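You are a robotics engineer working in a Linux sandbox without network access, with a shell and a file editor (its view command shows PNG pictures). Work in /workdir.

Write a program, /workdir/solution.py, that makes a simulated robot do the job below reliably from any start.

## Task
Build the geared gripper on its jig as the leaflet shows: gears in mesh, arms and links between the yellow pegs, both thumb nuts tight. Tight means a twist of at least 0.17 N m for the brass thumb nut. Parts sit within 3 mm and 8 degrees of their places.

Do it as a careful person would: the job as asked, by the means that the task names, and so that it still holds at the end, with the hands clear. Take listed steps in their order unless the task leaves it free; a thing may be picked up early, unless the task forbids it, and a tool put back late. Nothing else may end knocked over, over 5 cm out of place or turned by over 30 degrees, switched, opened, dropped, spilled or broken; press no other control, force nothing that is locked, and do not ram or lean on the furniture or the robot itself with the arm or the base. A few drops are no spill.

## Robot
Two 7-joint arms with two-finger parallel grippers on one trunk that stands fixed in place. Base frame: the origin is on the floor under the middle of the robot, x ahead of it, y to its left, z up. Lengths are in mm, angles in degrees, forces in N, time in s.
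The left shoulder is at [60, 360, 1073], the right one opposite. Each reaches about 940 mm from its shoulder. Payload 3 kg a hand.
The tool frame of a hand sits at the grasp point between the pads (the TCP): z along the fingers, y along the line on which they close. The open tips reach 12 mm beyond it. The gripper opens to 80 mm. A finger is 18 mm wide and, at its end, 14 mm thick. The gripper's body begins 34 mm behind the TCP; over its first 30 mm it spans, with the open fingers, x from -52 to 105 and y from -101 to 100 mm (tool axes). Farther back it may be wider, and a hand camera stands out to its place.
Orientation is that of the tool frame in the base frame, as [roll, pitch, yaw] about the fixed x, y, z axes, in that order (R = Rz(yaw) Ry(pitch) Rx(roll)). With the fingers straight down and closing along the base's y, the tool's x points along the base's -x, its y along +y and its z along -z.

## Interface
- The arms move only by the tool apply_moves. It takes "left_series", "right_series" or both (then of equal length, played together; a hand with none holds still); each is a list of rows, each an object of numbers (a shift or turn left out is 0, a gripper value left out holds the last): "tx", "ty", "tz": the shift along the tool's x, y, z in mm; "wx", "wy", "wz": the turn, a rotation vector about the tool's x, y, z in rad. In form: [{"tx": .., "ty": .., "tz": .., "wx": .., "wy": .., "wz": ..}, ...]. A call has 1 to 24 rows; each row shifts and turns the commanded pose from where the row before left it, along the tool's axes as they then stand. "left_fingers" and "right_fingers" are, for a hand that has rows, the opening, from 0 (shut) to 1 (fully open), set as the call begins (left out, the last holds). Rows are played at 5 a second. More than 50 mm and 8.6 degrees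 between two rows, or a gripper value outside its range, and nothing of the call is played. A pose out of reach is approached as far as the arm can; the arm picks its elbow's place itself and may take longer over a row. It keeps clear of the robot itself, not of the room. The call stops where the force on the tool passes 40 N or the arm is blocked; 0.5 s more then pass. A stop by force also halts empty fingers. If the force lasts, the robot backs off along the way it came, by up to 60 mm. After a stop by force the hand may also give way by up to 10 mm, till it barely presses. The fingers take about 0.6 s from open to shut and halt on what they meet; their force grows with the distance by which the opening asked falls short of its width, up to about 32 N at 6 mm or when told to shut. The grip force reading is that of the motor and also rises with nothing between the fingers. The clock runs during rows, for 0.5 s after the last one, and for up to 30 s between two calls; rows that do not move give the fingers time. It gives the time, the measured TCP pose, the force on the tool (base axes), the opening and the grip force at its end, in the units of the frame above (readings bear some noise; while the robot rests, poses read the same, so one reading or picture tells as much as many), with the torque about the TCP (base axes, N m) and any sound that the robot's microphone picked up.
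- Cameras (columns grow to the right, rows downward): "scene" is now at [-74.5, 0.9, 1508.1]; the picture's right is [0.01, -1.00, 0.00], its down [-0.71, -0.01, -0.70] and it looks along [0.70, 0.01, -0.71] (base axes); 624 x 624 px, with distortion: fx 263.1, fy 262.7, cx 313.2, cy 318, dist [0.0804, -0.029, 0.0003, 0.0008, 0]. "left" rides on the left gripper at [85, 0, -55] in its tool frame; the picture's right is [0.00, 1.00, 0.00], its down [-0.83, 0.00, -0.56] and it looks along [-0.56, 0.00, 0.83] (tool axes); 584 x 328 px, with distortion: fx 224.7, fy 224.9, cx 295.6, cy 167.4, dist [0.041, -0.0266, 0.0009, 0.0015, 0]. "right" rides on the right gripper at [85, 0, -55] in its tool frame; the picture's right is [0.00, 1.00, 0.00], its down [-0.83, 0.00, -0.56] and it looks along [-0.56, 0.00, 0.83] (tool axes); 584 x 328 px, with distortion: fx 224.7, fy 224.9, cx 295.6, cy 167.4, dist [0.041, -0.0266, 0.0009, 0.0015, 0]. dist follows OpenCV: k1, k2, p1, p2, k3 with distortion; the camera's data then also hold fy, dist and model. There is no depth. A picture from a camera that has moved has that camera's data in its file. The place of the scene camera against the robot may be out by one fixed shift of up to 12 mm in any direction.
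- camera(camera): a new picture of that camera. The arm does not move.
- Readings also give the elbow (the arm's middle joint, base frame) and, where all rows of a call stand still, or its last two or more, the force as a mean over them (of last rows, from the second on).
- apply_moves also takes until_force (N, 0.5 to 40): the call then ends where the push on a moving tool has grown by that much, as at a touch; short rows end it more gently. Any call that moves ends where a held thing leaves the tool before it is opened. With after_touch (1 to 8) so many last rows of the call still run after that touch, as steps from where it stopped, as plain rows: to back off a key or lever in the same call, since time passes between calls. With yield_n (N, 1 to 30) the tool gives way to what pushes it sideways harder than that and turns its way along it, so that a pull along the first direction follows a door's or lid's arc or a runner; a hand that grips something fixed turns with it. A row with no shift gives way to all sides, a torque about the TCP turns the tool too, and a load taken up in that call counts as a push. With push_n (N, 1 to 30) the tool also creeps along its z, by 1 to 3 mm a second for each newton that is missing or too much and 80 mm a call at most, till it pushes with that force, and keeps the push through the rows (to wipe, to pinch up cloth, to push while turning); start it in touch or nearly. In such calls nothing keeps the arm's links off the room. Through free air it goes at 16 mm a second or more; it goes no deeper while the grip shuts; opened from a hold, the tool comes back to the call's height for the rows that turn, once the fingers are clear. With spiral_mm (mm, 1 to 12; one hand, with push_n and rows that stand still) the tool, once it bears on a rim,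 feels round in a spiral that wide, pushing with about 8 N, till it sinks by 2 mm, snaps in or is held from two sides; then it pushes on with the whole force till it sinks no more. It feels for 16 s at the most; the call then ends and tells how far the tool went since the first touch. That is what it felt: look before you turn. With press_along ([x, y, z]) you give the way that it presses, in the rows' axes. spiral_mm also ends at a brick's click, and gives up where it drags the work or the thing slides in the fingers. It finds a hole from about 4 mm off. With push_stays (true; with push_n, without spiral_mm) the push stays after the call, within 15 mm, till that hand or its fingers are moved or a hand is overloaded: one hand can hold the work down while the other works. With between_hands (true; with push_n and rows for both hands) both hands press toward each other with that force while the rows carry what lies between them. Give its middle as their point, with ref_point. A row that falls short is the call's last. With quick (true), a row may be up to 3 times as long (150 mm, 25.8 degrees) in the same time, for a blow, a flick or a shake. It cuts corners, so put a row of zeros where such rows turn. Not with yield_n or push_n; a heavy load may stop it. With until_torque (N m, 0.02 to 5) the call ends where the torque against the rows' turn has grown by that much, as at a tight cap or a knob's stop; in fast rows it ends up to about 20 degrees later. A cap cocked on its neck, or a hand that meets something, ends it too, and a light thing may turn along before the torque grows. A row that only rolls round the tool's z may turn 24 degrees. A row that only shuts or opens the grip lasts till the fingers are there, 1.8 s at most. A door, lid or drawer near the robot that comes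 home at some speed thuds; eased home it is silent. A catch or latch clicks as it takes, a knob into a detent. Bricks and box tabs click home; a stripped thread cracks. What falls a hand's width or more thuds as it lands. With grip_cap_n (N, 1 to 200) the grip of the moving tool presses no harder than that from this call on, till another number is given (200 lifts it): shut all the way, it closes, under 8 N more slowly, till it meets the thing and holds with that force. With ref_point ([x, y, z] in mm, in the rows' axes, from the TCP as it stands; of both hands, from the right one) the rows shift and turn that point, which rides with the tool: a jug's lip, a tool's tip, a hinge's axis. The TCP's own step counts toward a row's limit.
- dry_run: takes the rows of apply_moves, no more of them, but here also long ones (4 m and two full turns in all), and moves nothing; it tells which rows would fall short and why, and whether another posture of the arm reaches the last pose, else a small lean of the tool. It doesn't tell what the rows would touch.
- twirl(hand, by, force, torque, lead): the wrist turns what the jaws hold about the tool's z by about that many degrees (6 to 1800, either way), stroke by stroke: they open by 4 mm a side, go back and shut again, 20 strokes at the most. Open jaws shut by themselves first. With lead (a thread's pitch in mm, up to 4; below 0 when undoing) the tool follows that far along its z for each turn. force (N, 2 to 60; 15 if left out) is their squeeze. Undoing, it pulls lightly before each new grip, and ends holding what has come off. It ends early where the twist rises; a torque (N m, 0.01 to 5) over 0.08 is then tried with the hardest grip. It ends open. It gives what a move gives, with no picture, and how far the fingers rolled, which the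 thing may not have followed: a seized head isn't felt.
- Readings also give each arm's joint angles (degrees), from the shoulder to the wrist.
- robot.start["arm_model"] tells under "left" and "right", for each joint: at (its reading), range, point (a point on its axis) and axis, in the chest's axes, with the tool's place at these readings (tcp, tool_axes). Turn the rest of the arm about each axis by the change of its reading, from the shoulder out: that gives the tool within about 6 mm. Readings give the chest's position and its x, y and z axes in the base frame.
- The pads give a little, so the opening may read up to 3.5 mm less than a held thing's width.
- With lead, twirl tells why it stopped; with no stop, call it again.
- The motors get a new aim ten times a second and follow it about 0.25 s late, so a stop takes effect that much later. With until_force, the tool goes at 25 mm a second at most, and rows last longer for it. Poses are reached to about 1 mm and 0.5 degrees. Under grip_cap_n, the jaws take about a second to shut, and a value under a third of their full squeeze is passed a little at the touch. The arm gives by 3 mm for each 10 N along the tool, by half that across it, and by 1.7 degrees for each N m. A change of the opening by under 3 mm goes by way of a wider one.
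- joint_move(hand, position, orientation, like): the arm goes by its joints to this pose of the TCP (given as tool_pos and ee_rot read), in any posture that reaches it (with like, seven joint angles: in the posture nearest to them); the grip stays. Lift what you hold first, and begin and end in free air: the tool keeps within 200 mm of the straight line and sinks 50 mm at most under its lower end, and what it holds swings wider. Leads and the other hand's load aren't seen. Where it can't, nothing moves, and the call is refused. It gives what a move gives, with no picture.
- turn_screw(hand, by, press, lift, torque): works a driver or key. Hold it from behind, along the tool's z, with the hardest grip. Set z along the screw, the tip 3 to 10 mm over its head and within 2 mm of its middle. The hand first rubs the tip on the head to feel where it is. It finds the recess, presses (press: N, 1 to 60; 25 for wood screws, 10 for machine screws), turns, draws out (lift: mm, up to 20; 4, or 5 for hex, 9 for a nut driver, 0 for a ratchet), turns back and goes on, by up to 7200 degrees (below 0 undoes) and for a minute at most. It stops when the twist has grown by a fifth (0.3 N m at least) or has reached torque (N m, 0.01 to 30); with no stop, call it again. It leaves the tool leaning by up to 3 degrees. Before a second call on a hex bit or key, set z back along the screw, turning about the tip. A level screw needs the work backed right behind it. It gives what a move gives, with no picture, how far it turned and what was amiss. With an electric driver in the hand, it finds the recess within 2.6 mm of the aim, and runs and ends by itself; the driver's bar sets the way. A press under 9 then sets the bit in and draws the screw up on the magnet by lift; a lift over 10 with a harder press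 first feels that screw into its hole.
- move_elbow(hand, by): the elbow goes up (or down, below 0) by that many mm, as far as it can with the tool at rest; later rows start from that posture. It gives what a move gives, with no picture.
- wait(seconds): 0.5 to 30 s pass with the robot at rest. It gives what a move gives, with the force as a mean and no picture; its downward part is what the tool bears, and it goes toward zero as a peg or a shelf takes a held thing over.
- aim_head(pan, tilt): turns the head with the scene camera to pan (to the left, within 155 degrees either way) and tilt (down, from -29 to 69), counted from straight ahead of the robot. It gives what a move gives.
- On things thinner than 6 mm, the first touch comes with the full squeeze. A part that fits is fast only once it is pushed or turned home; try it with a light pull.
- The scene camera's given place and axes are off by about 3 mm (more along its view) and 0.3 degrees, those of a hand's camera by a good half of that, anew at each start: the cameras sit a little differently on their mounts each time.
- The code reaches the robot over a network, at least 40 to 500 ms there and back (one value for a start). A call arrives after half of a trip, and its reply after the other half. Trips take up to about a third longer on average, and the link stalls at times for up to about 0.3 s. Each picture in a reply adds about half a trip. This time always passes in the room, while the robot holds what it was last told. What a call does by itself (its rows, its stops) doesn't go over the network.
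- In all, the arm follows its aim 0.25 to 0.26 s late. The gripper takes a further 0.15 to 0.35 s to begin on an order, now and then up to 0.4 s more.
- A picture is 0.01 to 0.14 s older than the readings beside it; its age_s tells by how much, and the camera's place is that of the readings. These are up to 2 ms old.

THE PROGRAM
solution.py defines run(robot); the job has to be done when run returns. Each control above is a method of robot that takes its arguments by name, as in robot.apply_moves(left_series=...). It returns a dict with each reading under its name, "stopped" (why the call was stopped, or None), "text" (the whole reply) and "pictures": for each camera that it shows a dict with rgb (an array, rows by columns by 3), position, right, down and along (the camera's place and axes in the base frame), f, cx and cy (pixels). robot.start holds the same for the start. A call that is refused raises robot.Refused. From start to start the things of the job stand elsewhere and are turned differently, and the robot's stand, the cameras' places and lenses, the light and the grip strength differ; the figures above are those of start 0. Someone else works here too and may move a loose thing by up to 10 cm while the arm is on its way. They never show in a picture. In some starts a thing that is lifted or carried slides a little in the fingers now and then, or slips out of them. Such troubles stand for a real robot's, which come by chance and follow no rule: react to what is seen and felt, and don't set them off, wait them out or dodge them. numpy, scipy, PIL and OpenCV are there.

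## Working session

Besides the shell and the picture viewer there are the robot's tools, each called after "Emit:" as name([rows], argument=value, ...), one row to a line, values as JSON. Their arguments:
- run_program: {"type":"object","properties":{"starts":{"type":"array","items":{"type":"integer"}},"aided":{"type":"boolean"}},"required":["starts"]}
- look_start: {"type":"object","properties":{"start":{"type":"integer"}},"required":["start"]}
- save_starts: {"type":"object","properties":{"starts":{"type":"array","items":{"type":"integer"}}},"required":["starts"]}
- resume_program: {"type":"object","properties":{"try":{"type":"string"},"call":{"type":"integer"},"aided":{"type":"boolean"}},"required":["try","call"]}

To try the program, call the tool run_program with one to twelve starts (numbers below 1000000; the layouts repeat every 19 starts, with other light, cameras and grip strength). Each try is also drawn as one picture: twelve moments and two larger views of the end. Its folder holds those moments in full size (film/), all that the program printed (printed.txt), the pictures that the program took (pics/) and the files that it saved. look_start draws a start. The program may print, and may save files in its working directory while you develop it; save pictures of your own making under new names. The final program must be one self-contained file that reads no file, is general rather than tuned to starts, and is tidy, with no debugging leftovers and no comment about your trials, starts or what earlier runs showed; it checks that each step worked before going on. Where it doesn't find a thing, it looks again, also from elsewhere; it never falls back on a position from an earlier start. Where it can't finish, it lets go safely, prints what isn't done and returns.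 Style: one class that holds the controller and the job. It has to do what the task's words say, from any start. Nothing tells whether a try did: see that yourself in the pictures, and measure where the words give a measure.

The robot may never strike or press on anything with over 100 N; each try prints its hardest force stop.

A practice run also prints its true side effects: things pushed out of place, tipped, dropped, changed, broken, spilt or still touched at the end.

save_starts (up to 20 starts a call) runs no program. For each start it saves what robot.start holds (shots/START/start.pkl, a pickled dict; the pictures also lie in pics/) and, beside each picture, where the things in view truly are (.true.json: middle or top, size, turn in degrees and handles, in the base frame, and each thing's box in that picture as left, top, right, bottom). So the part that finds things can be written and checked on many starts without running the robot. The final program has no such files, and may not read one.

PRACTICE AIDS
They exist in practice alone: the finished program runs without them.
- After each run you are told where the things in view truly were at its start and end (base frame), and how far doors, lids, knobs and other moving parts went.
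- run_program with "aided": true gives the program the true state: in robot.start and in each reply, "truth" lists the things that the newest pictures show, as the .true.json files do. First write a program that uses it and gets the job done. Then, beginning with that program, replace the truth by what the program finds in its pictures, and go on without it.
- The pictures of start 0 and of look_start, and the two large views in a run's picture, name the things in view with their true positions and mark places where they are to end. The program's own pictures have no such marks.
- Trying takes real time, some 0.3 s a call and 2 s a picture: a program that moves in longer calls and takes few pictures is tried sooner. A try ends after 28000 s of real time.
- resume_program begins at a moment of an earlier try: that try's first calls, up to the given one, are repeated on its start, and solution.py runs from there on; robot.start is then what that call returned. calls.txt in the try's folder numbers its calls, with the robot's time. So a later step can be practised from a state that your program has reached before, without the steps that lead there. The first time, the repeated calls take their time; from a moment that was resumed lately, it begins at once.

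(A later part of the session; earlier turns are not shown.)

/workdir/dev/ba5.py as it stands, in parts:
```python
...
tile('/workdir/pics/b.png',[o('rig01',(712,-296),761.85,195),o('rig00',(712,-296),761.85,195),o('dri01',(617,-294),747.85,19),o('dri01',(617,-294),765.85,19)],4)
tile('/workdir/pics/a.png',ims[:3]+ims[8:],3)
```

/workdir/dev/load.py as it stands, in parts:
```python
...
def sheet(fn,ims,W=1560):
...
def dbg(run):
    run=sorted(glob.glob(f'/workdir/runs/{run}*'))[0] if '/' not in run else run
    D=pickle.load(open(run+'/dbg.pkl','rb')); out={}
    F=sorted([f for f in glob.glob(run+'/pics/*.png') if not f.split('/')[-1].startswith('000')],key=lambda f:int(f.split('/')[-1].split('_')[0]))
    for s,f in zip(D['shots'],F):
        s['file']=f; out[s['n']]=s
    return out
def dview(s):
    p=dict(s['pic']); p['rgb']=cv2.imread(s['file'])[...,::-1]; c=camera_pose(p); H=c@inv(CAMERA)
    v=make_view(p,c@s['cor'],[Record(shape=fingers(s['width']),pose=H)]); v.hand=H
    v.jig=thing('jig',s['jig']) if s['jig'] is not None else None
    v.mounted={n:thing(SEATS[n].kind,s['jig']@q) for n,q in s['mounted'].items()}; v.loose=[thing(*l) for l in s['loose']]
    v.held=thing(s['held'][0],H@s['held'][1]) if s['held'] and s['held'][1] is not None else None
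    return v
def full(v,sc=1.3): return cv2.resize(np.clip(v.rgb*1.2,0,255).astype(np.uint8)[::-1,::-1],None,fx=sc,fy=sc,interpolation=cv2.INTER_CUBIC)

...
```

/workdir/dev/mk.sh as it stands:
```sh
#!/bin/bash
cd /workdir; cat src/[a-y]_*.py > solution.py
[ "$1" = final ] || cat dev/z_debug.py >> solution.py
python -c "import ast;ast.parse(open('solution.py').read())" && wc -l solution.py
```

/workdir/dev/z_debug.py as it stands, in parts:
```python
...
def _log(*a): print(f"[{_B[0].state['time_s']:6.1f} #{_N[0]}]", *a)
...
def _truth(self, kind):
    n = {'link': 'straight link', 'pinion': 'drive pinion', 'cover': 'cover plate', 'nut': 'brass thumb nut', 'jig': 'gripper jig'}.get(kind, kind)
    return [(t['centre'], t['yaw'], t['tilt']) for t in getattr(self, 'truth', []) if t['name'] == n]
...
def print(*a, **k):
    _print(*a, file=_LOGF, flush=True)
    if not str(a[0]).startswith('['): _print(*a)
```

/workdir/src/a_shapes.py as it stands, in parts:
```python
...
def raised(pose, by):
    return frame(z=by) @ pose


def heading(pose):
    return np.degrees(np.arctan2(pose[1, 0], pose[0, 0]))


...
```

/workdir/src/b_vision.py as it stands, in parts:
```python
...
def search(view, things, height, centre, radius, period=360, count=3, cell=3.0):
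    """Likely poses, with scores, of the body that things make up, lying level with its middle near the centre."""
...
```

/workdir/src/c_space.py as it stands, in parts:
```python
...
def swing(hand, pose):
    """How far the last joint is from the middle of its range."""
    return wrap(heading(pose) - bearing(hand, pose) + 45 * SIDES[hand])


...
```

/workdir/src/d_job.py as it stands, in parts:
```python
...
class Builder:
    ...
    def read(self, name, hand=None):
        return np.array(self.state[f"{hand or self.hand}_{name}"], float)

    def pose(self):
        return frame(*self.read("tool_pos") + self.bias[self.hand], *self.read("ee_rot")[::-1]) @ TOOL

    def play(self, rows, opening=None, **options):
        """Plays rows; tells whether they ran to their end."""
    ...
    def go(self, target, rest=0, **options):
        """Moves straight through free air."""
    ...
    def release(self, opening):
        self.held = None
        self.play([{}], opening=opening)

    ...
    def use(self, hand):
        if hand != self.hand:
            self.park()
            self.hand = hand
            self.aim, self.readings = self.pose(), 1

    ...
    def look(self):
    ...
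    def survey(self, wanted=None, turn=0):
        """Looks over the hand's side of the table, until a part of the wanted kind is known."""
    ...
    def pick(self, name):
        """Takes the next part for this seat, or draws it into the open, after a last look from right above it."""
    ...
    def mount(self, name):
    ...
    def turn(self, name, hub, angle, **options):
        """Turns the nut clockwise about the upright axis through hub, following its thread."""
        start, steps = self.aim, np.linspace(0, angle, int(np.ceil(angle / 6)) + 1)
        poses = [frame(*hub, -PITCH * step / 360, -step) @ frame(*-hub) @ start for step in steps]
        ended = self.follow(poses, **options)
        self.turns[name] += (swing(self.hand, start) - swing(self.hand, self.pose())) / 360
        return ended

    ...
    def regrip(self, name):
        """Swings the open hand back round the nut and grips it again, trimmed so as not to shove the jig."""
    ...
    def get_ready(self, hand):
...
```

```bash
cd /workdir; grep -E "turn |release|tight|TORQUE" runs/026_start26/log.txt | awk '/front nut: tight/{f=1} f' | cut -c1-150 | sed -n 1,150p
```

```text
front nut: tight with 0.27 N m after 6.6 turns
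[ 861.9 #545] release [606.31, -3.64, 756.82, -0.0, 15.3, 0.0] F [ 0.5 -0.7 -0.2] w 24.2
[ 899.3 #569] turn 0.72 z 799.1 F [0.5 0.2 0.2] T [-0.02 -0.02  0.01]
[ 899.3 #569] release [647.41, 4.56, 799.12, 164.0, -0.2, -0.2] F [0.5 0.2 0.2] w 23.8
[ 916.9 #577] turn 1.44 z 796.4 F [-4.3 -1.  -0.5] T [ 0.08  0.   -0.03]
[ 916.9 #577] release [646.91, 4.66, 796.42, 163.5, 0.0, 0.1] F [-4.3 -1.  -0.5] w 24.1
[ 934.6 #585] turn 2.17 z 796.6 F [0.3 0.6 0.6] T [-0.03  0.02 -0.02]
[ 934.6 #585] release [647.11, 4.56, 796.62, 163.8, -0.3, -0.1] F [0.3 0.6 0.6] w 24.2
[ 952.8 #593] turn 2.89 z 796.5 F [ 0.7 -0.8 -0.3] T [-0.03 -0.01 -0.02]
[ 952.8 #593] release [647.21, 4.36, 796.52, 164.1, 0.0, -0.3] F [ 0.7 -0.8 -0.3] w 23.8
[ 971.8 #601] turn 3.61 z 796.2 F [ 1.  -1.5 -2.7] T [ 0.    0.   -0.01]
[ 971.8 #601] release [648.01, 4.56, 796.22, 163.7, 0.0, -0.2] F [ 1.  -1.5 -2.7] w 23.8
[ 990.6 #609] turn 4.33 z 796.4 F [-2.3 -3.   0.3] T [0.01 0.04 0.02]
[ 990.6 #609] release [647.21, 4.66, 796.42, 163.6, -0.0, -0.2] F [-2.3 -3.   0.3] w 24.2
[1008.4 #617] turn 5.06 z 796.7 F [ 3.5 -0.7 -0.2] T [ 0.   -0.03  0.03]
[1008.4 #617] release [647.61, 4.26, 796.72, 163.5, 0.0, -0.4] F [ 3.5 -0.7 -0.2] w 23.5
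[1026.3 #625] turn 5.78 z 796.5 F [ 0.3 -4.  -1. ] T [-0.01 -0.02  0.  ]
[1026.3 #625] release [647.21, 4.66, 796.52, 163.3, 0.0, -0.2] F [ 0.3 -4.  -1. ] w 23.9
[1034.1 #632]    reply TORQUE [] [648.0, 4.7, 797.3] F [0.4, 0.8, 0.3] T [0.0, -0.01, -0.08]
[1039.2 #632] turn 6.06 z 797.0 F [0.4 0.8 0.3] T [ 0.   -0.01 -0.08]
[1040.0 #633] turn 6.07 z 797.0 F [ 0.5 -0.5  0. ] T [ 0.02 -0.02  0.06]
[1040.8 #634] turn 6.08 z 797.0 F [-0.8 -0.3 -0.7] T [0.02 0.05 0.17]
[1041.5 #635] turn 6.09 z 797.0 F [ 0.2 -0.4  2.3] T [0.03 0.01 0.16]
[1042.3 #636] turn 6.10 z 797.0 F [ 0.6 -0.2  0.4] T [-0.02  0.04  0.21]
[1043.1 #637] turn 6.10 z 796.9 F [-1.4 -1.   0. ] T [ 0.02 -0.03  0.18]
[1043.9 #638] turn 6.11 z 796.9 F [ 4.3 -0.5  0.6] T [-0.03 -0.03  0.24]
[1044.7 #639] turn 6.12 z 796.9 F [0.  1.2 0. ] T [0.   0.04 0.16]
[1045.5 #640] turn 6.13 z 796.9 F [ 0.1 -1.   0.5] T [-0.01 -0.02  0.17]
[1046.3 #641] turn 6.14 z 796.9 F [0.1 0.  0.8] T [0.   0.01 0.14]
[1047.1 #642] turn 6.15 z 796.8 F [-0.4  1.6  0. ] T [0.02 0.02 0.09]
[1047.9 #643] turn 6.16 z 796.8 F [0.8 0.2 0.9] T [ 0.03 -0.08  0.02]
[1048.7 #644] turn 6.17 z 796.8 F [ 0.2 -0.5 -0.4] T [-0.05 -0.02 -0.03]
[1048.7 #644] release [647.31, 3.96, 796.82, -78.6, 0.0, 0.1] F [ 0.2 -0.5 -0.4] w 23.8
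[1055.2 #651]    reply TORQUE [] [648.2, 5.3, 797.8] F [0.6, 1.0, -0.7] T [-0.02, -0.06, -0.03]
[1056.0 #651] turn 6.17 z 797.5 F [ 0.6  1.  -0.7] T [-0.02 -0.06 -0.03]
[1056.8 #652] turn 6.18 z 797.5 F [-1.3  0.7  0.4] T [-0.04 -0.05  0.15]
[1057.6 #653] turn 6.19 z 797.5 F [ 0.5 -0.1 -0.2] T [ 0.01 -0.03  0.2 ]
[1058.4 #654] turn 6.20 z 797.5 F [ 2.1 -1.1  0. ] T [-0.01 -0.01  0.13]
[1059.2 #655] turn 6.21 z 797.5 F [-1.9  1.3  3.5] T [-0.02 -0.04  0.07]
[1060.0 #656] turn 6.22 z 797.4 F [-0.1  0.1  0.7] T [0.   0.02 0.09]
[1060.9 #657] turn 6.23 z 797.4 F [ 0.5 -0.5  0.1] T [ 0.    0.09 -0.01]
[1061.7 #658] turn 6.24 z 797.4 F [-0.7  0.   0.3] T [ 0.06  0.02 -0.02]
[1062.5 #659] turn 6.25 z 797.4 F [ 0.3  0.  -0.3] T [-0.02 -0.04  0.14]
[1062.5 #659] release [647.21, 4.36, 797.42, 36.2, 0.1, 0.1] F [ 0.3  0.  -0.3] w 23.3
[1068.0 #666]    reply TORQUE [] [648.2, 5.6, 798.2] F [1.4, 0.6, -0.4] T [-0.02, -0.1, -0.05]
[1068.8 #666] turn 6.25 z 797.9 F [ 1.4  0.6 -0.4] T [-0.02 -0.1  -0.05]
[1069.6 #667] turn 6.26 z 797.9 F [-0.8  0.3  1.1] T [0.02 0.04 0.23]
[1070.4 #668] turn 6.27 z 797.9 F [ 0.6 -1.2 -0.4] T [0.06 0.04 0.11]
[1071.2 #669] turn 6.28 z 797.9 F [-1.5  0.1  1. ] T [ 0.   -0.05  0.1 ]
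[1072.0 #670] turn 6.29 z 797.9 F [0.1 0.5 0.6] T [-0.07 -0.08  0.11]
[1072.7 #671] turn 6.30 z 797.9 F [-0.8  1.1  1.7] T [ 0.04 -0.03  0.03]
[1073.5 #672] turn 6.31 z 797.8 F [ 1.3 -2.4 -0.1] T [-0.04  0.    0.01]
[1074.3 #673] turn 6.32 z 797.8 F [ 2.  -1.6 -0.6] T [-0.07 -0.02  0.02]
[1075.1 #674] turn 6.33 z 797.9 F [-0.3 -0.8  0.5] T [0.01 0.   0.09]
[1075.1 #674] release [647.91, 4.96, 797.92, 35.7, -0.3, 0.1] F [-0.3 -0.8  0.5] w 23.4
[1080.6 #681]    reply TORQUE [] [647.6, 4.9, 797.2] F [-1.7, 0.0, 1.7] T [-0.05, -0.04, -0.07]
[1081.4 #681] turn 6.33 z 796.9 F [-1.7  0.   1.7] T [-0.05 -0.04 -0.07]
[1082.2 #682] turn 6.34 z 796.8 F [ 0.9 -0.4  0.6] T [0.03 0.04 0.2 ]
[1083.0 #683] turn 6.35 z 796.8 F [ 1.4 -2.4 -0.2] T [0.   0.03 0.14]
[1083.8 #684] turn 6.36 z 796.8 F [ 0.7 -1.6 -1.3] T [-0.01 -0.02  0.14]
[1084.5 #685] turn 6.37 z 796.4 F [ 1.3  0.3 -1. ] T [0.04 0.01 0.09]
[1085.3 #686] turn 6.38 z 796.4 F [ 0.  -0.6  0.1] T [0.06 0.08 0.06]
[1086.1 #687] turn 6.39 z 796.4 F [0.3 0.1 0. ] T [ 0.   -0.01  0.04]
[1086.9 #688] turn 6.40 z 796.4 F [ 1.4  0.4 -0.3] T [ 0.08  0.05 -0.05]
[1087.7 #689] turn 6.41 z 796.4 F [-0.2 -0.6  0.1] T [0.02 0.02 0.08]
[1087.7 #689] release [646.81, 4.46, 796.42, 36.0, -0.2, 0.0] F [-0.2 -0.6  0.1] w 23.7
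[1093.0 #696]    reply TORQUE [] [648.0, 5.4, 798.0] F [0.9, 1.2, 0.2] T [0.01, -0.04, -0.02]
[1093.9 #696] turn 6.41 z 797.7 F [0.9 1.2 0.2] T [ 0.01 -0.04 -0.02]
[1094.7 #697] turn 6.42 z 797.7 F [1.9 0.1 0.3] T [0.05 0.01 0.22]
[1095.5 #698] turn 6.43 z 797.7 F [ 0.4 -0.4  0.2] T [ 0.05 -0.01  0.17]
[1096.2 #699] turn 6.44 z 797.7 F [ 0.  -0.1  0.3] T [0.01 0.05 0.13]
[1097.0 #700] turn 6.45 z 797.7 F [ 0.8 -1.2  0.4] T [0.03 0.01 0.12]
[1097.8 #701] turn 6.46 z 797.7 F [-0.1  0.4  1.3] T [0.08 0.08 0.03]
[1098.6 #702] turn 6.47 z 797.6 F [ 0.8 -1.4 -0.6] T [-0.02 -0.02  0.05]
[1099.4 #703] turn 6.48 z 797.6 F [ 0.1 -0.3  0.7] T [-0.02  0.01 -0.01]
[1100.3 #704] turn 6.49 z 797.6 F [-0.3 -0.7  0.4] T [0.07 0.07 0.06]
[1100.3 #704] release [647.51, 4.76, 797.62, 35.1, -0.2, -0.0] F [-0.3 -0.7  0.4] w 23.2
[1105.9 #711]    reply TORQUE [] [647.7, 5.0, 797.9] F [-0.5, 1.6, 0.2] T [-0.04, -0.06, -0.04]
[1106.8 #711] turn 6.49 z 797.6 F [-0.5  1.6  0.2] T [-0.04 -0.06 -0.04]
[1107.6 #712] turn 6.50 z 797.6 F [-0.9 -1.7  0.7] T [-0.06 -0.05  0.19]
[1108.4 #713] turn 6.50 z 797.6 F [ 3.9 -1.  -0.2] T [0.04 0.02 0.16]
[1109.2 #714] turn 6.51 z 797.6 F [ 3.5 -1.6  1.2] T [0.02 0.09 0.19]
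[1110.0 #715] turn 6.52 z 797.6 F [0.2 0.5 0.2] T [-0.02 -0.03  0.09]
[1110.8 #716] turn 6.53 z 797.6 F [ 0.5 -1.1  1. ] T [0.05 0.07 0.07]
[1111.5 #717] turn 6.54 z 797.6 F [0.2 0.1 0. ] T [0.01 0.   0.04]
[1112.3 #718] turn 6.55 z 797.6 F [-1.6  0.5  1.7] T [-0.02 -0.06  0.  ]
[1113.1 #719] turn 6.56 z 797.5 F [-0.3  0.3  0.7] T [-0.03 -0.06 -0.01]
[1113.1 #719] release [647.21, 4.96, 797.52, 35.5, -0.3, -0.0] F [-0.3  0.3  0.7] w 23.5
[1118.6 #726]    reply TORQUE [] [647.6, 4.6, 797.9] F [-0.3, -0.9, 0.9] T [-0.01, 0.0, -0.02]
[1119.5 #726] turn 6.57 z 797.6 F [-0.3 -0.9  0.9] T [-0.01  0.   -0.02]
[1120.3 #727] turn 6.58 z 797.6 F [ 0.9 -0.3  0.6] T [0.04 0.08 0.17]
[1121.1 #728] turn 6.59 z 797.6 F [-0.2  0.2 -0.5] T [-0.01 -0.01  0.18]
[1121.9 #729] turn 6.60 z 797.6 F [ 1.8 -0.8 -1.4] T [0.05 0.04 0.11]
[1122.7 #730] turn 6.61 z 797.6 F [ 0.7 -1.1 -0.6] T [0.05 0.07 0.14]
[1123.5 #731] turn 6.62 z 797.2 F [-0.6  1.1 -0.2] T [ 0.01 -0.01  0.05]
[1124.2 #732] turn 6.62 z 797.2 F [ 1.2 -1.9 -0.6] T [0.04 0.07 0.02]
[1125.0 #733] turn 6.63 z 797.2 F [ 2.7 -1.1  0.1] T [ 0.02  0.05 -0.02]
[1125.8 #734] turn 6.65 z 797.3 F [-2.6  2.6  0.6] T [-0.06 -0.07  0.06]
[1125.8 #734] release [646.71, 4.16, 797.32, 34.7, -0.3, 0.1] F [-2.6  2.6  0.6] w 23.2
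[1131.6 #741]    reply TORQUE [] [647.7, 4.8, 797.4] F [0.3, -0.2, -0.3] T [-0.03, -0.06, -0.01]
[1132.5 #741] turn 6.65 z 797.1 F [ 0.3 -0.2 -0.3] T [-0.03 -0.06 -0.01]
[1133.3 #742] turn 6.66 z 797.1 F [-1.3 -0.1  0.6] T [0.03 0.05 0.21]
[1134.1 #743] turn 6.67 z 797.1 F [-1.3  1.4 -0.1] T [-0.05 -0.11  0.13]
[1134.9 #744] turn 6.68 z 797.0 F [0.3 0.1 0.6] T [-0.02  0.    0.14]
[1135.7 #745] turn 6.69 z 797.0 F [-0.3 -0.2  0.3] T [0.   0.   0.14]
[1136.5 #746] turn 6.70 z 797.0 F [-1.6 -0.1  0.2] T [ 0.01 -0.01  0.09]
[1137.2 #747] turn 6.71 z 797.0 F [-0.5 -1.5  0.6] T [-0.03 -0.01  0.06]
[1138.0 #748] turn 6.72 z 797.0 F [ 0.7 -0.4 -0.5] T [ 0.   -0.06 -0.03]
[1138.8 #749] turn 6.73 z 797.0 F [-0.1 -0.1  0.2] T [-0.05  0.01  0.02]
[1138.8 #749] release [646.91, 4.36, 797.02, 34.4, -0.3, 0.0] F [-0.1 -0.1  0.2] w 23.5
the rear nut does not get tight
[1140.0 #750] release [646.91, 4.36, 797.02, 34.3, -0.3, -0.0] F [-0.9 -0.2  0.3] w 31.7
[1152.9 #761]    reply TORQUE [] [647.6, 4.8, 797.5] F [0.9, -0.4, 0.0] T [-0.01, 0.04, -0.04]
[1153.8 #761] turn 6.73 z 797.2 F [ 0.9 -0.4  0. ] T [-0.01  0.04 -0.04]
[1154.6 #762] turn 6.74 z 797.2 F [-0.9  0.3  0.9] T [0.05 0.07 0.18]
[1155.4 #763] turn 6.75 z 797.2 F [-0.8  0.   0.1] T [ 0.02 -0.01  0.17]
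[1156.2 #764] turn 6.76 z 797.2 F [-0.1 -1.   0.6] T [0.04 0.05 0.21]
[1157.0 #765] turn 6.77 z 797.2 F [-0.6  0.5 -0.6] T [0.   0.04 0.15]
[1157.8 #766] turn 6.78 z 797.2 F [ 1.2 -1.1 -1. ] T [-0.04 -0.1   0.07]
[1158.6 #767] turn 6.79 z 797.2 F [-0.7  1.   0.8] T [ 0.   -0.07  0.  ]
[1159.3 #768] turn 6.80 z 797.2 F [0.5 0.8 0.1] T [ 0.01 -0.05  0.07]
[1160.1 #769] turn 6.81 z 797.2 F [ 0.4 -0.2 -0.4] T [-0.03  0.    0.02]
[1160.1 #769] release [647.01, 4.36, 797.22, 34.6, -0.1, 0.0] F [ 0.4 -0.2 -0.4] w 23.4
[1165.4 #776]    reply TORQUE [] [647.9, 5.1, 797.5] F [0.4, -0.7, -0.3] T [-0.04, 0.03, -0.02]
[1166.3 #776] turn 6.81 z 797.2 F [ 0.4 -0.7 -0.3] T [-0.04  0.03 -0.02]
[1167.1 #777] turn 6.82 z 797.2 F [-0.5  0.5  0.6] T [-0.06 -0.07  0.19]
[1167.9 #778] turn 6.83 z 797.2 F [-0.4  1.3 -0.5] T [ 0.   -0.03  0.18]
[1168.7 #779] turn 6.84 z 797.2 F [ 1.8 -0.9  0.6] T [-0.03 -0.08  0.15]
[1169.5 #780] turn 6.85 z 797.2 F [ 0.4 -1.8  0.1] T [0.04 0.05 0.09]
[1170.3 #781] turn 6.86 z 797.2 F [0.1 0.5 2. ] T [0.01 0.06 0.07]
[1171.0 #782] turn 6.87 z 797.1 F [ 0.1 -0.6  0.2] T [-0.03 -0.08  0.04]
[1171.8 #783] turn 6.88 z 797.0 F [ 0.7 -0.2  0.5] T [ 0.07  0.12 -0.01]
[1172.6 #784] turn 6.89 z 797.0 F [0.6 0.  0.3] T [-0.06 -0.06 -0.02]
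[1172.6 #784] release [647.21, 4.66, 797.02, 34.0, 0.0, 0.0] F [0.6 0.  0.3] w 23.3
[1178.1 #791]    reply TORQUE [] [647.7, 4.6, 797.6] F [0.3, 1.4, -0.5] T [-0.02, -0.05, -0.03]
[1179.0 #791] turn 6.89 z 797.3 F [ 0.3  1.4 -0.5] T [-0.02 -0.05 -0.03]
[1179.8 #792] turn 6.90 z 797.3 F [-0.4 -0.4 -1. ] T [ 0.03 -0.02  0.2 ]
[1180.6 #793] turn 6.91 z 797.3 F [ 0.7 -0.3  0.5] T [0.02 0.02 0.22]
[1181.4 #794] turn 6.92 z 797.3 F [ 0.5  0.2 -0.3] T [ 0.   -0.03  0.17]
[1182.2 #795] turn 6.93 z 797.3 F [-0.5 -0.2 -0.5] T [ 0.02 -0.01  0.14]
[1183.0 #796] turn 6.94 z 797.3 F [-2.6  1.1  1. ] T [0.01 0.05 0.09]
[1183.8 #797] turn 6.95 z 797.3 F [ 0.1 -0.6 -0.8] T [0.03 0.03 0.01]
[1184.6 #798] turn 6.96 z 797.2 F [-1.1  0.6  0.2] T [-0.08 -0.09  0.  ]
[1185.4 #799] turn 6.97 z 797.3 F [-2.9 -0.1  0.4] T [0.01 0.06 0.  ]
[1185.4 #799] release [647.41, 4.46, 797.32, 33.9, -0.2, 0.4] F [-2.9 -0.1  0.4] w 23.5
[1191.6 #806]    reply TORQUE [] [647.9, 5.1, 797.7] F [-0.2, -0.4, 0.6] T [0.01, 0.07, -0.08]
[1192.6 #806] turn 6.98 z 797.4 F [-0.2 -0.4  0.6] T [ 0.01  0.07 -0.08]
[1193.4 #807] turn 6.99 z 797.4 F [-0.4 -0.5  1. ] T [ 0.01 -0.01  0.21]
[1194.2 #808] turn 7.00 z 797.4 F [0.  0.  0.2] T [0.04 0.   0.24]
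[1195.0 #809] turn 7.01 z 797.4 F [-1.   0.  -0.1] T [-0.05 -0.08  0.11]
```

```bash
cd /workdir; awk '/front nut: tight/{f=1} f' runs/026_start19/log.txt | grep -v "fit \|scan \|joints\|parked" | cut -c1-220 | head -70
```

```text
front nut: tight with 0.35 N m after 6.1 turns
[ 660.2 #371] plan rear nut nut left grasp [0.0, 0.0, 19.5, 0.0, 0.0, 0.0] at [789.42, 147.25, 759.82, -8.89, 0.0, 0.0] cost 4.0 open 31.0 direct
[ 663.6 #374] plan rear nut nut left grasp [0.0, 0.0, 19.5, 0.0, 0.0, 0.0] at [789.79, 147.34, 759.82, -40.4, 0.0, 0.0] cost 2.0 open 33.0 direct
[ 666.3 #376] plan rear nut nut left grasp [0.0, 0.0, 19.5, 0.0, 0.0, 0.0] at [789.82, 147.34, 759.82, -0.36, 0.0, 0.0] cost 2.0 open 33.0 direct
[ 669.5 #378] plan rear nut nut left grasp [0.0, 0.0, 19.5, 0.0, 0.0, 0.0] at [789.43, 147.08, 759.82, -8.77, 0.0, 0.0] cost 3.3 open 31.0 direct
[ 679.6 #385] held nut 24.1 [-0.58, 0.3, -19.66, 0.0, -0.08, -0.36] ref [-0.49, 0.3, -19.67, 0.0, -0.54, -0.36]
[ 681.3 #387]    reply stopped in row 8 (left hand): the held thing left the tool; the commanded pose is now the measured one [] [695.1, 22.0, 819.1] F [-1.7, -0.8, 0.5] T [0.08, -0.1, -0.04]
the nut slipped out of the fingers
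[ 683.6 #387] RECOVER
[ 683.6 #387] release [695.71, 22.08, 818.72, 36.7, 0.5, 0.6] F [-1.7 -0.8  0.5] w 0.0
[ 687.5 #390] HUNT nut [695.0, 22.0, 803.0]
[ 699.4 #398] HUNTED nut None None []
[ 703.2 #401] plan rear nut nut left grasp [0.0, 0.0, 19.5, 0.0, 0.0, 0.0] at [697.87, 141.49, 759.82, -26.16, 0.0, 0.0] cost 1.0 open 37.0 direct
[ 707.2 #404] plan rear nut nut left grasp [0.0, 0.0, 19.5, 0.0, 0.0, 0.0] at [698.52, 145.73, 759.82, -13.02, 0.0, 0.0] cost 0.5 open 37.0 direct
[ 716.7 #411] held nut 23.4 [0.15, 0.01, -19.29, -0.0, -0.06, 0.02] ref [0.59, 0.01, -21.27, -0.0, -2.34, 0.02]
[ 721.4 #414] hold same [0.15, 0.01, -19.29, -0.0, -0.06, 0.02] []
[ 727.5 #419] over rear nut err [-0.27 -0.04] lift 6.2 open 31.0
[ 727.5 #420]    reply TOUCH [] [646.8, -46.1, 803.4] F [0.0, 0.1, -0.3] T [0.0, -0.05, 0.0]
[ 730.4 #422]    reply TOUCH [] [647.1, -45.8, 803.1] F [0.5, -0.2, 0.4] T [-0.01, -0.02, 0.01]
[ 733.4 #424]    reply TOUCH [] [647.1, -44.9, 803.3] F [-0.6, 0.5, -0.3] T [0.02, -0.01, 0.01]
[ 736.8 #426]    reply TOUCH [] [646.6, -45.9, 803.3] F [0.5, 0.5, 0.4] T [0.0, -0.03, 0.0]
[ 739.7 #428]    reply TOUCH [] [647.4, -46.0, 803.1] F [-0.3, 0.4, -0.5] T [0.0, -0.01, 0.0]
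[ 743.3 #430]    reply TOUCH [] [646.7, -45.7, 803.2] F [-0.3, 0.3, 0.7] T [0.01, -0.02, 0.0]
[ 746.9 #432]    reply TOUCH [] [646.7, -45.6, 803.2] F [0.6, 0.5, 0.7] T [0.02, 0.02, -0.01]
[ 749.7 #434]    reply TOUCH [] [647.1, -45.0, 803.4] F [-0.6, 0.6, 0.2] T [0.02, -0.03, -0.01]
[ 752.8 #436]    reply TOUCH [] [647.2, -44.8, 803.1] F [-0.5, 0.4, 1.2] T [0.02, -0.01, 0.01]
[ 769.7 #441] turn 0.73 z 799.4 F [0.1 2.9 4.2] T [0.05 0.02 0.  ]
[ 769.7 #441] release [648.01, -45.42, 799.42, 160.3, 0.2, -0.1] F [0.1 2.9 4.2] w 23.1
the rear nut is not on its seat
[ 778.2 #447] RECOVER
[ 778.2 #447] release [647.91, -46.22, 797.42, 60.0, -0.1, -0.0] F [-0.1 -0.3 -0.3] w 12.8
[ 782.4 #450] HUNT nut [648.0, -46.0, 778.0]
[ 795.8 #458] HUNTED nut None None []
[ 832.6 #473]    reply None ['left hand out of reach, approached as far as the arm can: row 1'] [419.1, 470.4, 1001.5] F [-0.1, 0.2, 1.0] T [0.01, 0.0, 0.02]
[ 848.4 #485] HUNT nut [681.0, -59.0, 762.0]
[ 862.0 #493] HUNTED nut [648.3, -44.48, 769.7, -61.5, 0.74, 1.29] [648. -45. 774.] []
[ 880.5 #495] grip right nut grasp [0.11, -0.0, 17.75, 0.0, 0.0, 0.0] at [648.12, -44.78, 787.45, 58.49, -1.49, -0.0] open 37.0
[ 887.7 #501] held nut 24.2 [-0.23, 0.09, -17.77, 0.0, 0.1, 0.29] ref [0.02, 0.09, -17.86, 0.0, -1.35, 0.29]
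[ 887.7 #501] put down
[ 898.7 #507] release [606.0, -53.64, 757.8, -0.2, 0.2, 0.0] F [ 0.3  0.6 -0.3] w 24.2
[ 901.1 #509] plan rear nut nut right grasp [0.0, 0.0, 19.5, 0.0, 0.0, 0.0] at [605.7, -53.55, 759.82, -0.2, 0.0, 0.0] cost 0.0 open 37.0 direct
[ 902.9 #511] plan rear nut nut right grasp [0.0, 0.0, 19.5, 0.0, 0.0, 0.0] at [599.89, -53.22, 759.82, 15.97, 0.0, 0.0] cost 0.6 open 37.0 direct
[ 912.5 #518] held nut 23.0 [-0.48, -0.13, -19.79, 0.0, -0.27, -0.38] ref [0.11, -0.13, -21.59, 0.0, -3.14, -0.38]
[ 914.2 #520]    reply stopped in row 10 (right hand): the held thing left the tool; the commanded pose is now the measured one [] [616.0, -50.9, 819.7] F [0.5, 1.6, -0.5] T [0.01, 0.01, 0.02]
the nut slipped out of the fingers
[ 916.7 #520] RECOVER
[ 916.7 #520] release [615.9, -50.84, 819.4, 79.3, 0.4, 0.6] F [ 0.5  1.6 -0.5] w 0.0
[ 920.7 #523] HUNT nut [616.0, -51.0, 804.0]
[ 932.4 #531] HUNTED nut None None []
[ 961.3 #546]    reply None ['right hand out of reach, approached as far as the arm can: row 1'] [420.7, -469.9, 1001.9] F [0.9, -0.6, -0.3] T [0.0, -0.05, 0.03]
[ 979.0 #558] HUNT nut [681.0, -59.0, 762.0]
[ 992.7 #566] HUNTED nut None None []
[1010.8 #581]    reply None ['left hand out of reach, approached as far as the arm can: row 1'] [418.8, 469.4, 1000.3] F [0.2, 0.2, 0.0] T [0.02, 0.03, -0.04]
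[1028.6 #593] HUNT nut [681.0, -59.0, 762.0]
[1042.2 #601] HUNTED nut None None []
[1073.0 #618]    reply None ['right hand out of reach, approached as far as the arm can: row 1'] [420.3, -469.1, 1000.1] F [-0.1, 0.5, -1.0] T [-0.04, 0.05, -0.02]
[1089.3 #630] HUNT nut [681.0, -59.0, 762.0]
[1102.8 #638] HUNTED nut None None []
no nut is to be seen
[1102.8 #638] RECOVER
[1102.8 #638] release [639.21, -79.32, 838.42, 25.9, 0.1, -0.2] F [-0.9  0.4  0.3] w 80.1
[1125.9 #657]    reply None ['left hand out of reach, approached as far as the arm can: row 1'] [419.2, 469.9, 999.9] F [1.2, -0.3, 0.4] T [-0.03, 0.0, -0.01]
[1141.6 #669] HUNT nut [681.0, -59.0, 762.0]
[1155.1 #677] HUNTED nut None None []
[1181.2 #692]    reply None ['right hand out of reach, approached as far as the arm can: row 1'] [420.0, -470.1, 1000.2] F [0.0, -0.8, 0.8] T [0.01, -0.02, 0.01]
[1198.2 #704] HUNT nut [681.0, -59.0, 762.0]
[1212.2 #712] HUNTED nut None None []
[1232.3 #727]    reply None ['left hand out of reach, approached as far as the arm can: row 1'] [419.1, 469.4, 1000.8] F [0.2, 0.6, 0.0] T [0.0, -0.02, -0.03]
[1251.1 #741] HUNT nut [681.0, -59.0, 762.0]
[1264.8 #749] HUNTED nut None None []
```

```bash
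cd /workdir; ls runs/026_start26; sed -n 630,640p runs/026_start26/calls.txt | cut -c1-300; for r in runs/02[346]_start*; do echo -n "$r: "; python - $r <<'EOF'
import re,sys
out=[];cur=[]
for l in open(sys.argv[1]+'/log.txt'):
    if m:=re.search(r"turn ([\d.]+) z ([\d.]+).*T \[(.*)\]",l):
        cur.append((float(m[1]),float(m[2]),float(m[3].split()[-1])))
    if 'release' in l and cur:
        if len(cur)>1 and len(out)<4: out.append(f"\n    {cur[0][0]} z{cur[0][1]} "+' '.join('%d'%round(c[2]*100) for c in cur[1:]))
        cur=[]
    if 'tight with' in l: print(''.join(out),l[:5],end=''); out=[]
print()
EOF
done
```

```text
calls.txt
dbg.pkl
film
film.png
log.txt
pics
printed.txt
solution.py
630 1033.0 s apply_moves
631 1034.1 s apply_moves
632 1039.2 s apply_moves
633 1040.0 s apply_moves
634 1040.8 s apply_moves
635 1041.5 s apply_moves
636 1042.3 s apply_moves
637 1043.1 s apply_moves
638 1043.9 s apply_moves
639 1044.7 s apply_moves
640 1045.5 s apply_moves
runs/023_start1: 
runs/023_start11: 
runs/023_start14: 
runs/023_start16: 
    6.01 z794.3 2 0 5 7 12 20 16 19 28 front
runs/023_start5: 
    6.02 z793.3 8 10 16 20 23 17 36 front
    6.02 z796.6 8 13 21 18 32 rear 
runs/023_start8: 
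runs/024_start1: 
runs/024_start11: 
runs/024_start14: 
runs/024_start18: 
runs/024_start21: 
runs/024_start23: 
runs/026_start19: 
    6.0 z794.3 7 7 13 10 12 12 25 24 17 35 front
runs/026_start20: 
    6.03 z793.3 3 16 11 21 32 front
    6.01 z796.8 10 11 11 7 6 6 19 21 20 30 rear 
runs/026_start22: 
    6.03 z793.2 13 21 15 16 14 10 6 -3
    6.11 z794.1 21 26 front
    6.04 z796.2 5 8 12 13 19 25 22 19 10 10 9 5 1 11 14 16 16 12 16 9 4 7 13 20 30 rear 
runs/026_start24: 
    6.0 z795.0 8 13 7 9 12 14 20 15 21 32 front
    6.01 z797.5 15 12 21 24 26 rear 
runs/026_start25: 
    6.01 z794.0 10 18 10 5 18 16 17 12 35 front
    6.01 z796.3 9 11 12 22 29 rear 
runs/026_start26: 
    6.06 z795.1 6 14 15 14 21 21 22 16 5 4 5
    6.16 z795.5 14 15 8 8 5 -1 6 15 19 18 18 11 6 6 0
    6.31 z794.5 20 15 10 8 4 -1 -4 10
    6.39 z794.6 23 15 16 11 5 2 -1 8 front
    6.06 z797.0 6 17 16 21 18 24 16 17 14 9 2 -3
    6.17 z797.5 15 20 13 7 9 -1 -2 14
    6.25 z797.9 23 11 10 11 3 1 2 9
    6.33 z796.9 20 14 14 9 6 4 -5 8 rear 
runs/026_start27: 
    6.12 z794.2 13 5 13 14 23 11 12 15 6 10 1 0
    6.23 z795.1 15 11 1 8 9 18 15 19 13 9 6 1 11 21 17 13 18 12 8 7 -4
    6.44 z795.0 10 4 1 5 11 18 20 16 8 11 6 3 8 13 21 24 14 13 11 15 2 8 15 23 15 17 11 4 3 -1
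    6.72 z793.6 18 8 1 6 -8 15 25 22 12 16 6 7 4 -1 front
    6.03 z796.5 2 13 10 17 19 17 2 16 13 3 1 -1
    6.14 z797.0 10 8 3 9 16 27 rear 
runs/026_start28: 
    6.04 z793.5 6 11 11 14 15 14 21 9 9 7 5 -5
    6.16 z793.9 11 2 3 -2 12 16 13 11 12 7 6 -2
    6.28 z794.0 11 5 5 -4 12 16 18 17 16 4 9 3 -1
    6.4 z794.2 9 4 2 2 2 15 14 15 11 9 7 6 -3 front
    6.03 z796.2 7 7 18 13 19 19 9 9 14 3 3 7
    6.16 z795.9 -2 0 2 12 17 13 9 10 5 1 1
    6.27 z796.2 8 0 5 14 13 11 13 12 10 10 3 1
    6.38 z796.6 5 4 1 2 9 24 15 16 9 7 5 2 rear 
```

```bash
cd /workdir/dev; cat > e1.py <<'EOF'
from load import *
S=dbg('026_start19')
print([n for n in S if 385<n<540])
ims=[]
for n in [x for x in S if 390<x<412]+[x for x in S if 523<x<533]:
    v=dview(S[n]); im=full(v,0.88).copy(); cv2.putText(im,str(n),(5,20),0,.7,(255,255,0),2); ims.append(im)
sheet('/workdir/pics/a.png',ims)
EOF
python e1.py
```

```text
[393, 396, 398, 401, 404, 411, 414, 444, 453, 456, 458, 461, 463, 465, 467, 470, 476, 478, 480, 482, 485, 488, 491, 493, 501, 504, 511, 518, 526, 529, 531, 534, 536, 538]
```

View /workdir/pics/a.png

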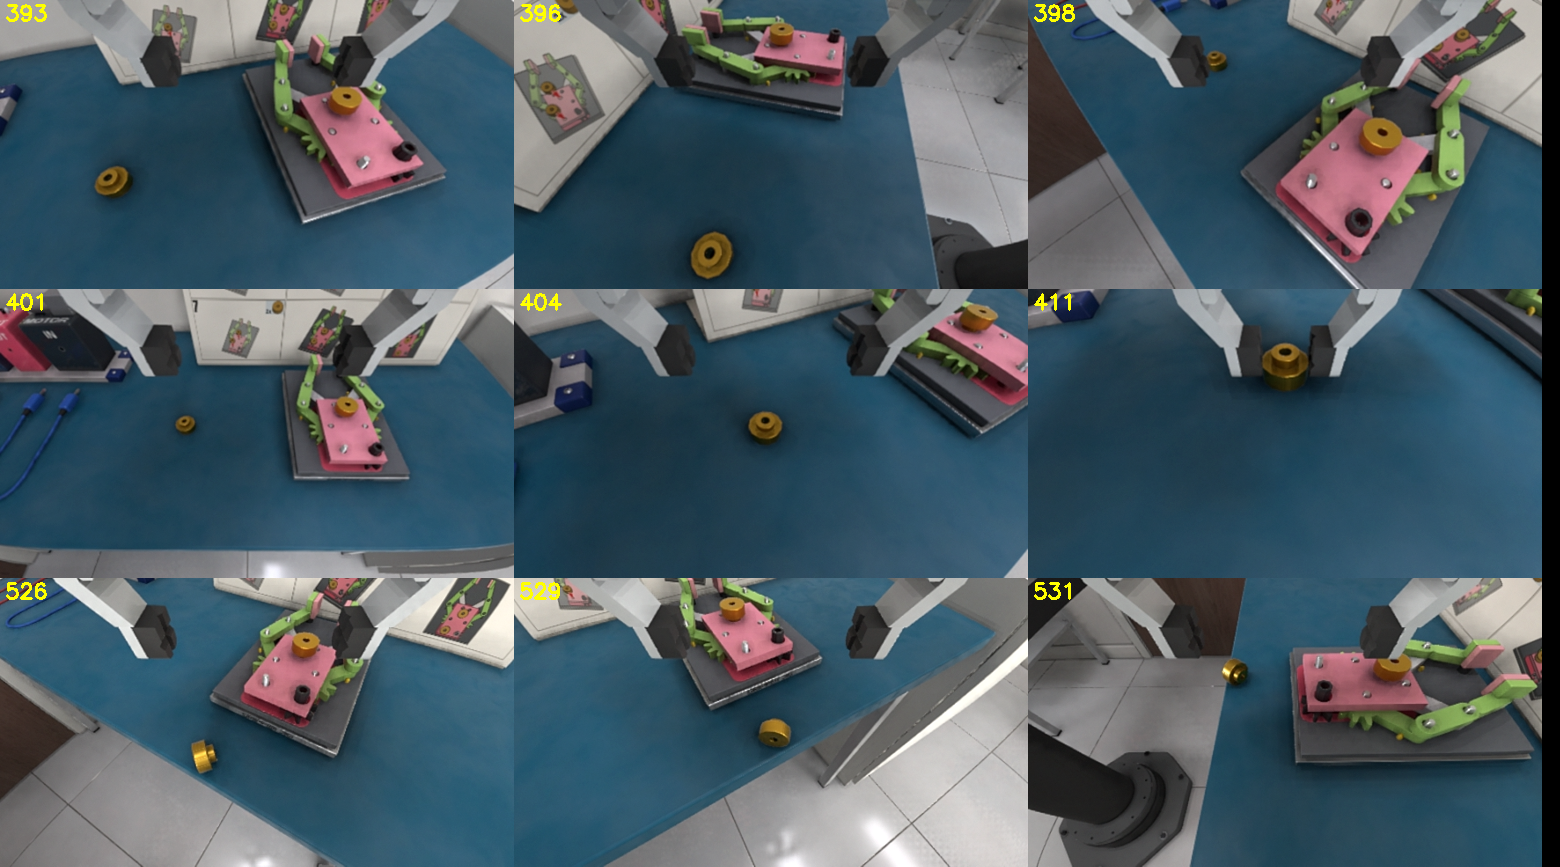

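```bash
cd /workdir/dev; cat sc.sh; cat > sc5.py <<'EOF'
def scenario(b):
    b.use('left'); b.get_ready('left'); b.survey('nut')
    def yaw(tag):
        b.look(); t=[t for t in b.truth if t['name']=='brass thumb nut']; t=min(t,key=lambda t:norm(np.array(t['centre'][:2])-b.pose()[:2,3]))
        _log('X',tag,'nut yaw',t['yaw'],'z',t['centre'][2],'hand %.1f'%heading(b.pose()),'grip',b.read('gripper_force'),'w',b.read('gripper_width'),'jig',_truth(b,'jig'))
    def spin(name):
        take=b.pick(name); b.mount(name)
        for k in range(14):
            if k: b.regrip(name)
            strokes,hub=b.strokes(name),b.aim[:2,3]; end=swing(b.hand,strokes[-1].pose)
            snug=not b.turn(name,hub,swing(b.hand,b.aim)-end-20,until_torque=0.1)
            yaw('stroke'); b.release(strokes[0].opening)
            if snug: return strokes[0].opening
    name='front nut'; op=spin(name)
    b.regrip(name); hub=b.aim[:2,3]; yaw('regripped')
    for k in range(12):
        b.turn(name,hub,3.5); T=[b.read('wrist_torque')[2]]
        for j in range(3): b.play([{}]); T.append(b.read('wrist_torque')[2])
        b.play([{}]*4); T.append(b.read('wrist_torque')[2])
        yaw('step '+str(np.array(T)))
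    print(b.state['text'][:1500])
    b.release(op); b.regrip(name); hub=b.aim[:2,3]; yaw('regripped')
    for lim in (0.15,0.2,0.2,0.25,0.25,0.3):
        e=b.turn(name,hub,35,until_torque=lim); yaw(f'until {lim} stopped {not e} T {b.read("wrist_torque")[2]}')
    b.release(op); b.regrip(name); yaw('regripped')
    b.state=b.robot.twirl(hand=b.hand,by=90,force=60,torque=0.25,lead=1); _log('X',b.state['text'][:600]); b.aim=b.pose(); yaw('twirl')
    b.play([{}],opening=40); b.go(raised(b.pose(),60))
EOF
./sc.sh sc5.py
```

```text
#!/bin/bash
# sc.sh scenario.py : solution.py runs scenario(builder) instead of the job
/workdir/dev/mk.sh; cat /workdir/dev/$1 >> /workdir/solution.py; echo "def _run(spy): scenario(Builder(spy))" >> /workdir/solution.py
1779 solution.py
```

Emit:
run_program(starts=[28,24], aided=true)

```text
start 28: the program ran to its end; ended at 379 s after 235 calls; force stops 0; side effects: none; picture: runs/027_start28/film.png
truly, at the start (base frame, mm): gear arm middle [565.0, 184.0, 750.0], turned -4.0 degrees; straight link middle [721.0, -49.0, 750.0], turned 3.0 degrees; left jaw middle [706.0, -157.0, 751.0], turned 160.0 degrees; gear arm middle [601.0, 294.0, 750.0], turned -25.0 degrees; straight link middle [636.0, -70.0, 750.0], turned -17.0 degrees; right jaw middle [557.0, -196.0, 751.0], turned -39.0 degrees; drive pinion middle [800.0, -221.0, 753.0], turned -157.0 degrees; cover plate middle [710.0, 157.0, 744.0], turned -84.0 degrees; brass thumb nut middle [707.0, 272.0, 747.0], turned 100.0 degrees; brass thumb nut middle [749.0, 322.0, 747.0], turned -158.0 degrees; blue lead middle [603.0, 445.0, 743.0]; ink pad middle [600.0, -400.0, 808.0], turned -90.0 degrees; gripper jig middle [667.0, 40.0, 762.0], turned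 -90.0 degrees; blue plug middle [692.0, 419.0, 746.0], turned -90.0 degrees; blue plug middle [692.0, 471.0, 746.0], turned -90.0 degrees; rubber stamp middle [760.0, -390.0, 839.0], turned -90.0 degrees
truly, at the end (base frame, mm): gear arm middle [565.0, 184.0, 750.0], turned -4.0 degrees; straight link middle [721.0, -49.0, 750.0], turned 3.0 degrees; left jaw middle [706.0, -157.0, 751.0], turned 160.0 degrees; gear arm middle [601.0, 294.0, 750.0], turned -25.0 degrees; straight link middle [636.0, -70.0, 750.0], turned -17.0 degrees; right jaw middle [557.0, -196.0, 751.0], turned -39.0 degrees; drive pinion middle [800.0, -221.0, 753.0], turned -157.0 degrees; cover plate middle [710.0, 157.0, 744.0], turned -84.0 degrees; brass thumb nut middle [653.0, 40.0, 782.0], turned 172.0 degrees; brass thumb nut middle [749.0, 322.0, 747.0], turned -158.0 degrees; gripper jig middle [667.0, 40.0, 762.0], turned -90.0 degrees; gripper leaflet middle [838.0, 40.0, 889.0], turned -90.0 degrees; ink pad middle [600.0, -400.0, 808.0], turned -90.0 degrees; test card middle [580.0, -570.0, 800.0], turned -85.0 degrees; rubber stamp middle [760.0, -390.0, 839.0], turned -90.0 degrees; blue plug middle [692.0, 419.0, 746.0], turned -90.0 degrees
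time_s: 335.4
left_tool_pos: [652.9, 39.8, 794.2]
left_ee_rot: [180.0, -0.1, -155.2]
left_force: [0.0, -0.2, -0.1]
left_mean force: [-0.17, -0.27, 0.13]
left_wrist_torque: [0.04, 0.0, 0.14]
left_gripper_width: 24.3
left_gripper_force: 20.9
left_joint angles: [31.3, 43.7, -3.3, 96.7, 3.7, 39.7, 50.9]
left_elbow: [301.6, 218.7, 1246.5]
right_tool_pos: [419.2, -469.7, 1000.4]
right_ee_rot: [-180.0, 0.0, 179.9]
right_force: [0.1, 0.3, 0.2]
right_mean force: [0.01, -0.11, 0.16]
right_wrist_torque: [0.01, 0.01, 0.01]
right_gripper_width: 79.9
right_gripper_force: 0.1
right_joint angles: [-0.4, -25.8, -16.9, 155.2, -9.5, 50.0, -9.6]
right_elbow: [-9.0, -384.6, 1393.7]
left joints allow a turn about the tool's z of: [290.0, -90.0]
chest position: [0.2, 0.0, 1073.0]
chest axes: [[1.0, 0.0, 0.0], [0.0, 1.0, 0.0], [0.0, 0.0, 1.0]]
head pan, tilt: [-3.0, 38.8]

start 24: the program ran to its end; ended at 380 s after 235 calls; force stops 0; side effects: none; picture: runs/027_start24/film.png
truly, at the start (base frame, mm): gear arm middle [588.0, 123.0, 750.0], turned 8.0 degrees; straight link middle [599.0, -107.0, 750.0], turned -16.0 degrees; left jaw middle [722.0, -180.0, 751.0], turned -87.0 degrees; gear arm middle [708.0, 241.0, 750.0], turned -27.0 degrees; straight link middle [576.0, -178.0, 750.0], turned 6.0 degrees; right jaw middle [722.0, -287.0, 751.0], turned -98.0 degrees; drive pinion middle [637.0, -264.0, 753.0], turned 57.0 degrees; cover plate middle [728.0, 145.0, 744.0], turned -97.0 degrees; brass thumb nut middle [629.0, 271.0, 747.0], turned 95.0 degrees; brass thumb nut middle [839.0, 243.0, 747.0], turned -106.0 degrees; ink pad middle [600.0, -450.0, 808.0], turned -90.0 degrees; rubber stamp middle [760.0, -440.0, 839.0], turned -90.0 degrees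; blue lead middle [603.0, 395.0, 743.0]; blue plug middle [692.0, 369.0, 746.0], turned -90.0 degrees; gripper jig middle [667.0, -10.0, 762.0], turned -90.0 degrees; blue plug middle [692.0, 421.0, 746.0], turned -90.0 degrees
truly, at the end (base frame, mm): gear arm middle [588.0, 123.0, 750.0], turned 8.0 degrees; straight link middle [599.0, -107.0, 750.0], turned -16.0 degrees; left jaw middle [722.0, -180.0, 751.0], turned -87.0 degrees; gear arm middle [708.0, 241.0, 750.0], turned -27.0 degrees; straight link middle [576.0, -178.0, 750.0], turned 6.0 degrees; right jaw middle [722.0, -287.0, 751.0], turned -98.0 degrees; drive pinion middle [637.0, -264.0, 753.0], turned 57.0 degrees; cover plate middle [728.0, 145.0, 744.0], turned -97.0 degrees; brass thumb nut middle [653.0, -10.0, 782.0], turned 165.0 degrees; brass thumb nut middle [839.0, 243.0, 747.0], turned -106.0 degrees; gripper jig middle [667.0, -10.0, 762.0], turned -90.0 degrees; gripper leaflet middle [843.0, -28.0, 889.0], turned -90.0 degrees; ink pad middle [600.0, -450.0, 808.0], turned -90.0 degrees; test card middle [580.0, -620.0, 800.0], turned -85.0 degrees; rubber stamp middle [760.0, -440.0, 839.0], turned -90.0 degrees; nail brush middle [780.0, -600.0, 817.0], turned -100.0 degrees
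time_s: 340.2
left_tool_pos: [652.7, -9.6, 795.7]
left_ee_rot: [180.0, -0.1, -158.6]
left_force: [-0.4, -0.4, 0.2]
left_mean force: [-0.13, -0.08, 0.01]
left_wrist_torque: [0.02, 0.02, 0.22]
left_gripper_width: 23.3
left_gripper_force: 38.2
left_joint angles: [33.7, 47.3, -2.1, 89.6, 2.3, 43.2, 52.0]
left_elbow: [301.4, 200.8, 1227.1]
right_tool_pos: [420.4, -469.5, 1000.4]
right_ee_rot: [-180.0, 0.0, -180.0]
right_force: [0.6, 1.2, -0.2]
right_mean force: [-0.07, -0.01, -0.1]
right_wrist_torque: [0.0, -0.03, 0.02]
right_gripper_width: 79.8
right_gripper_force: 0.0
right_joint angles: [-8.0, -24.9, -9.1, 155.2, -5.0, 49.6, -13.0]
right_elbow: [-1.0, -366.9, 1392.9]
left joints allow a turn about the tool's z of: [290.0, -90.0]
chest position: [0.0, -0.1, 1073.0]
chest axes: [[1.0, 0.0, 0.0], [0.0, 1.0, 0.0], [0.0, 0.0, 1.0]]
head pan, tilt: [-4.2, 44.5]
```

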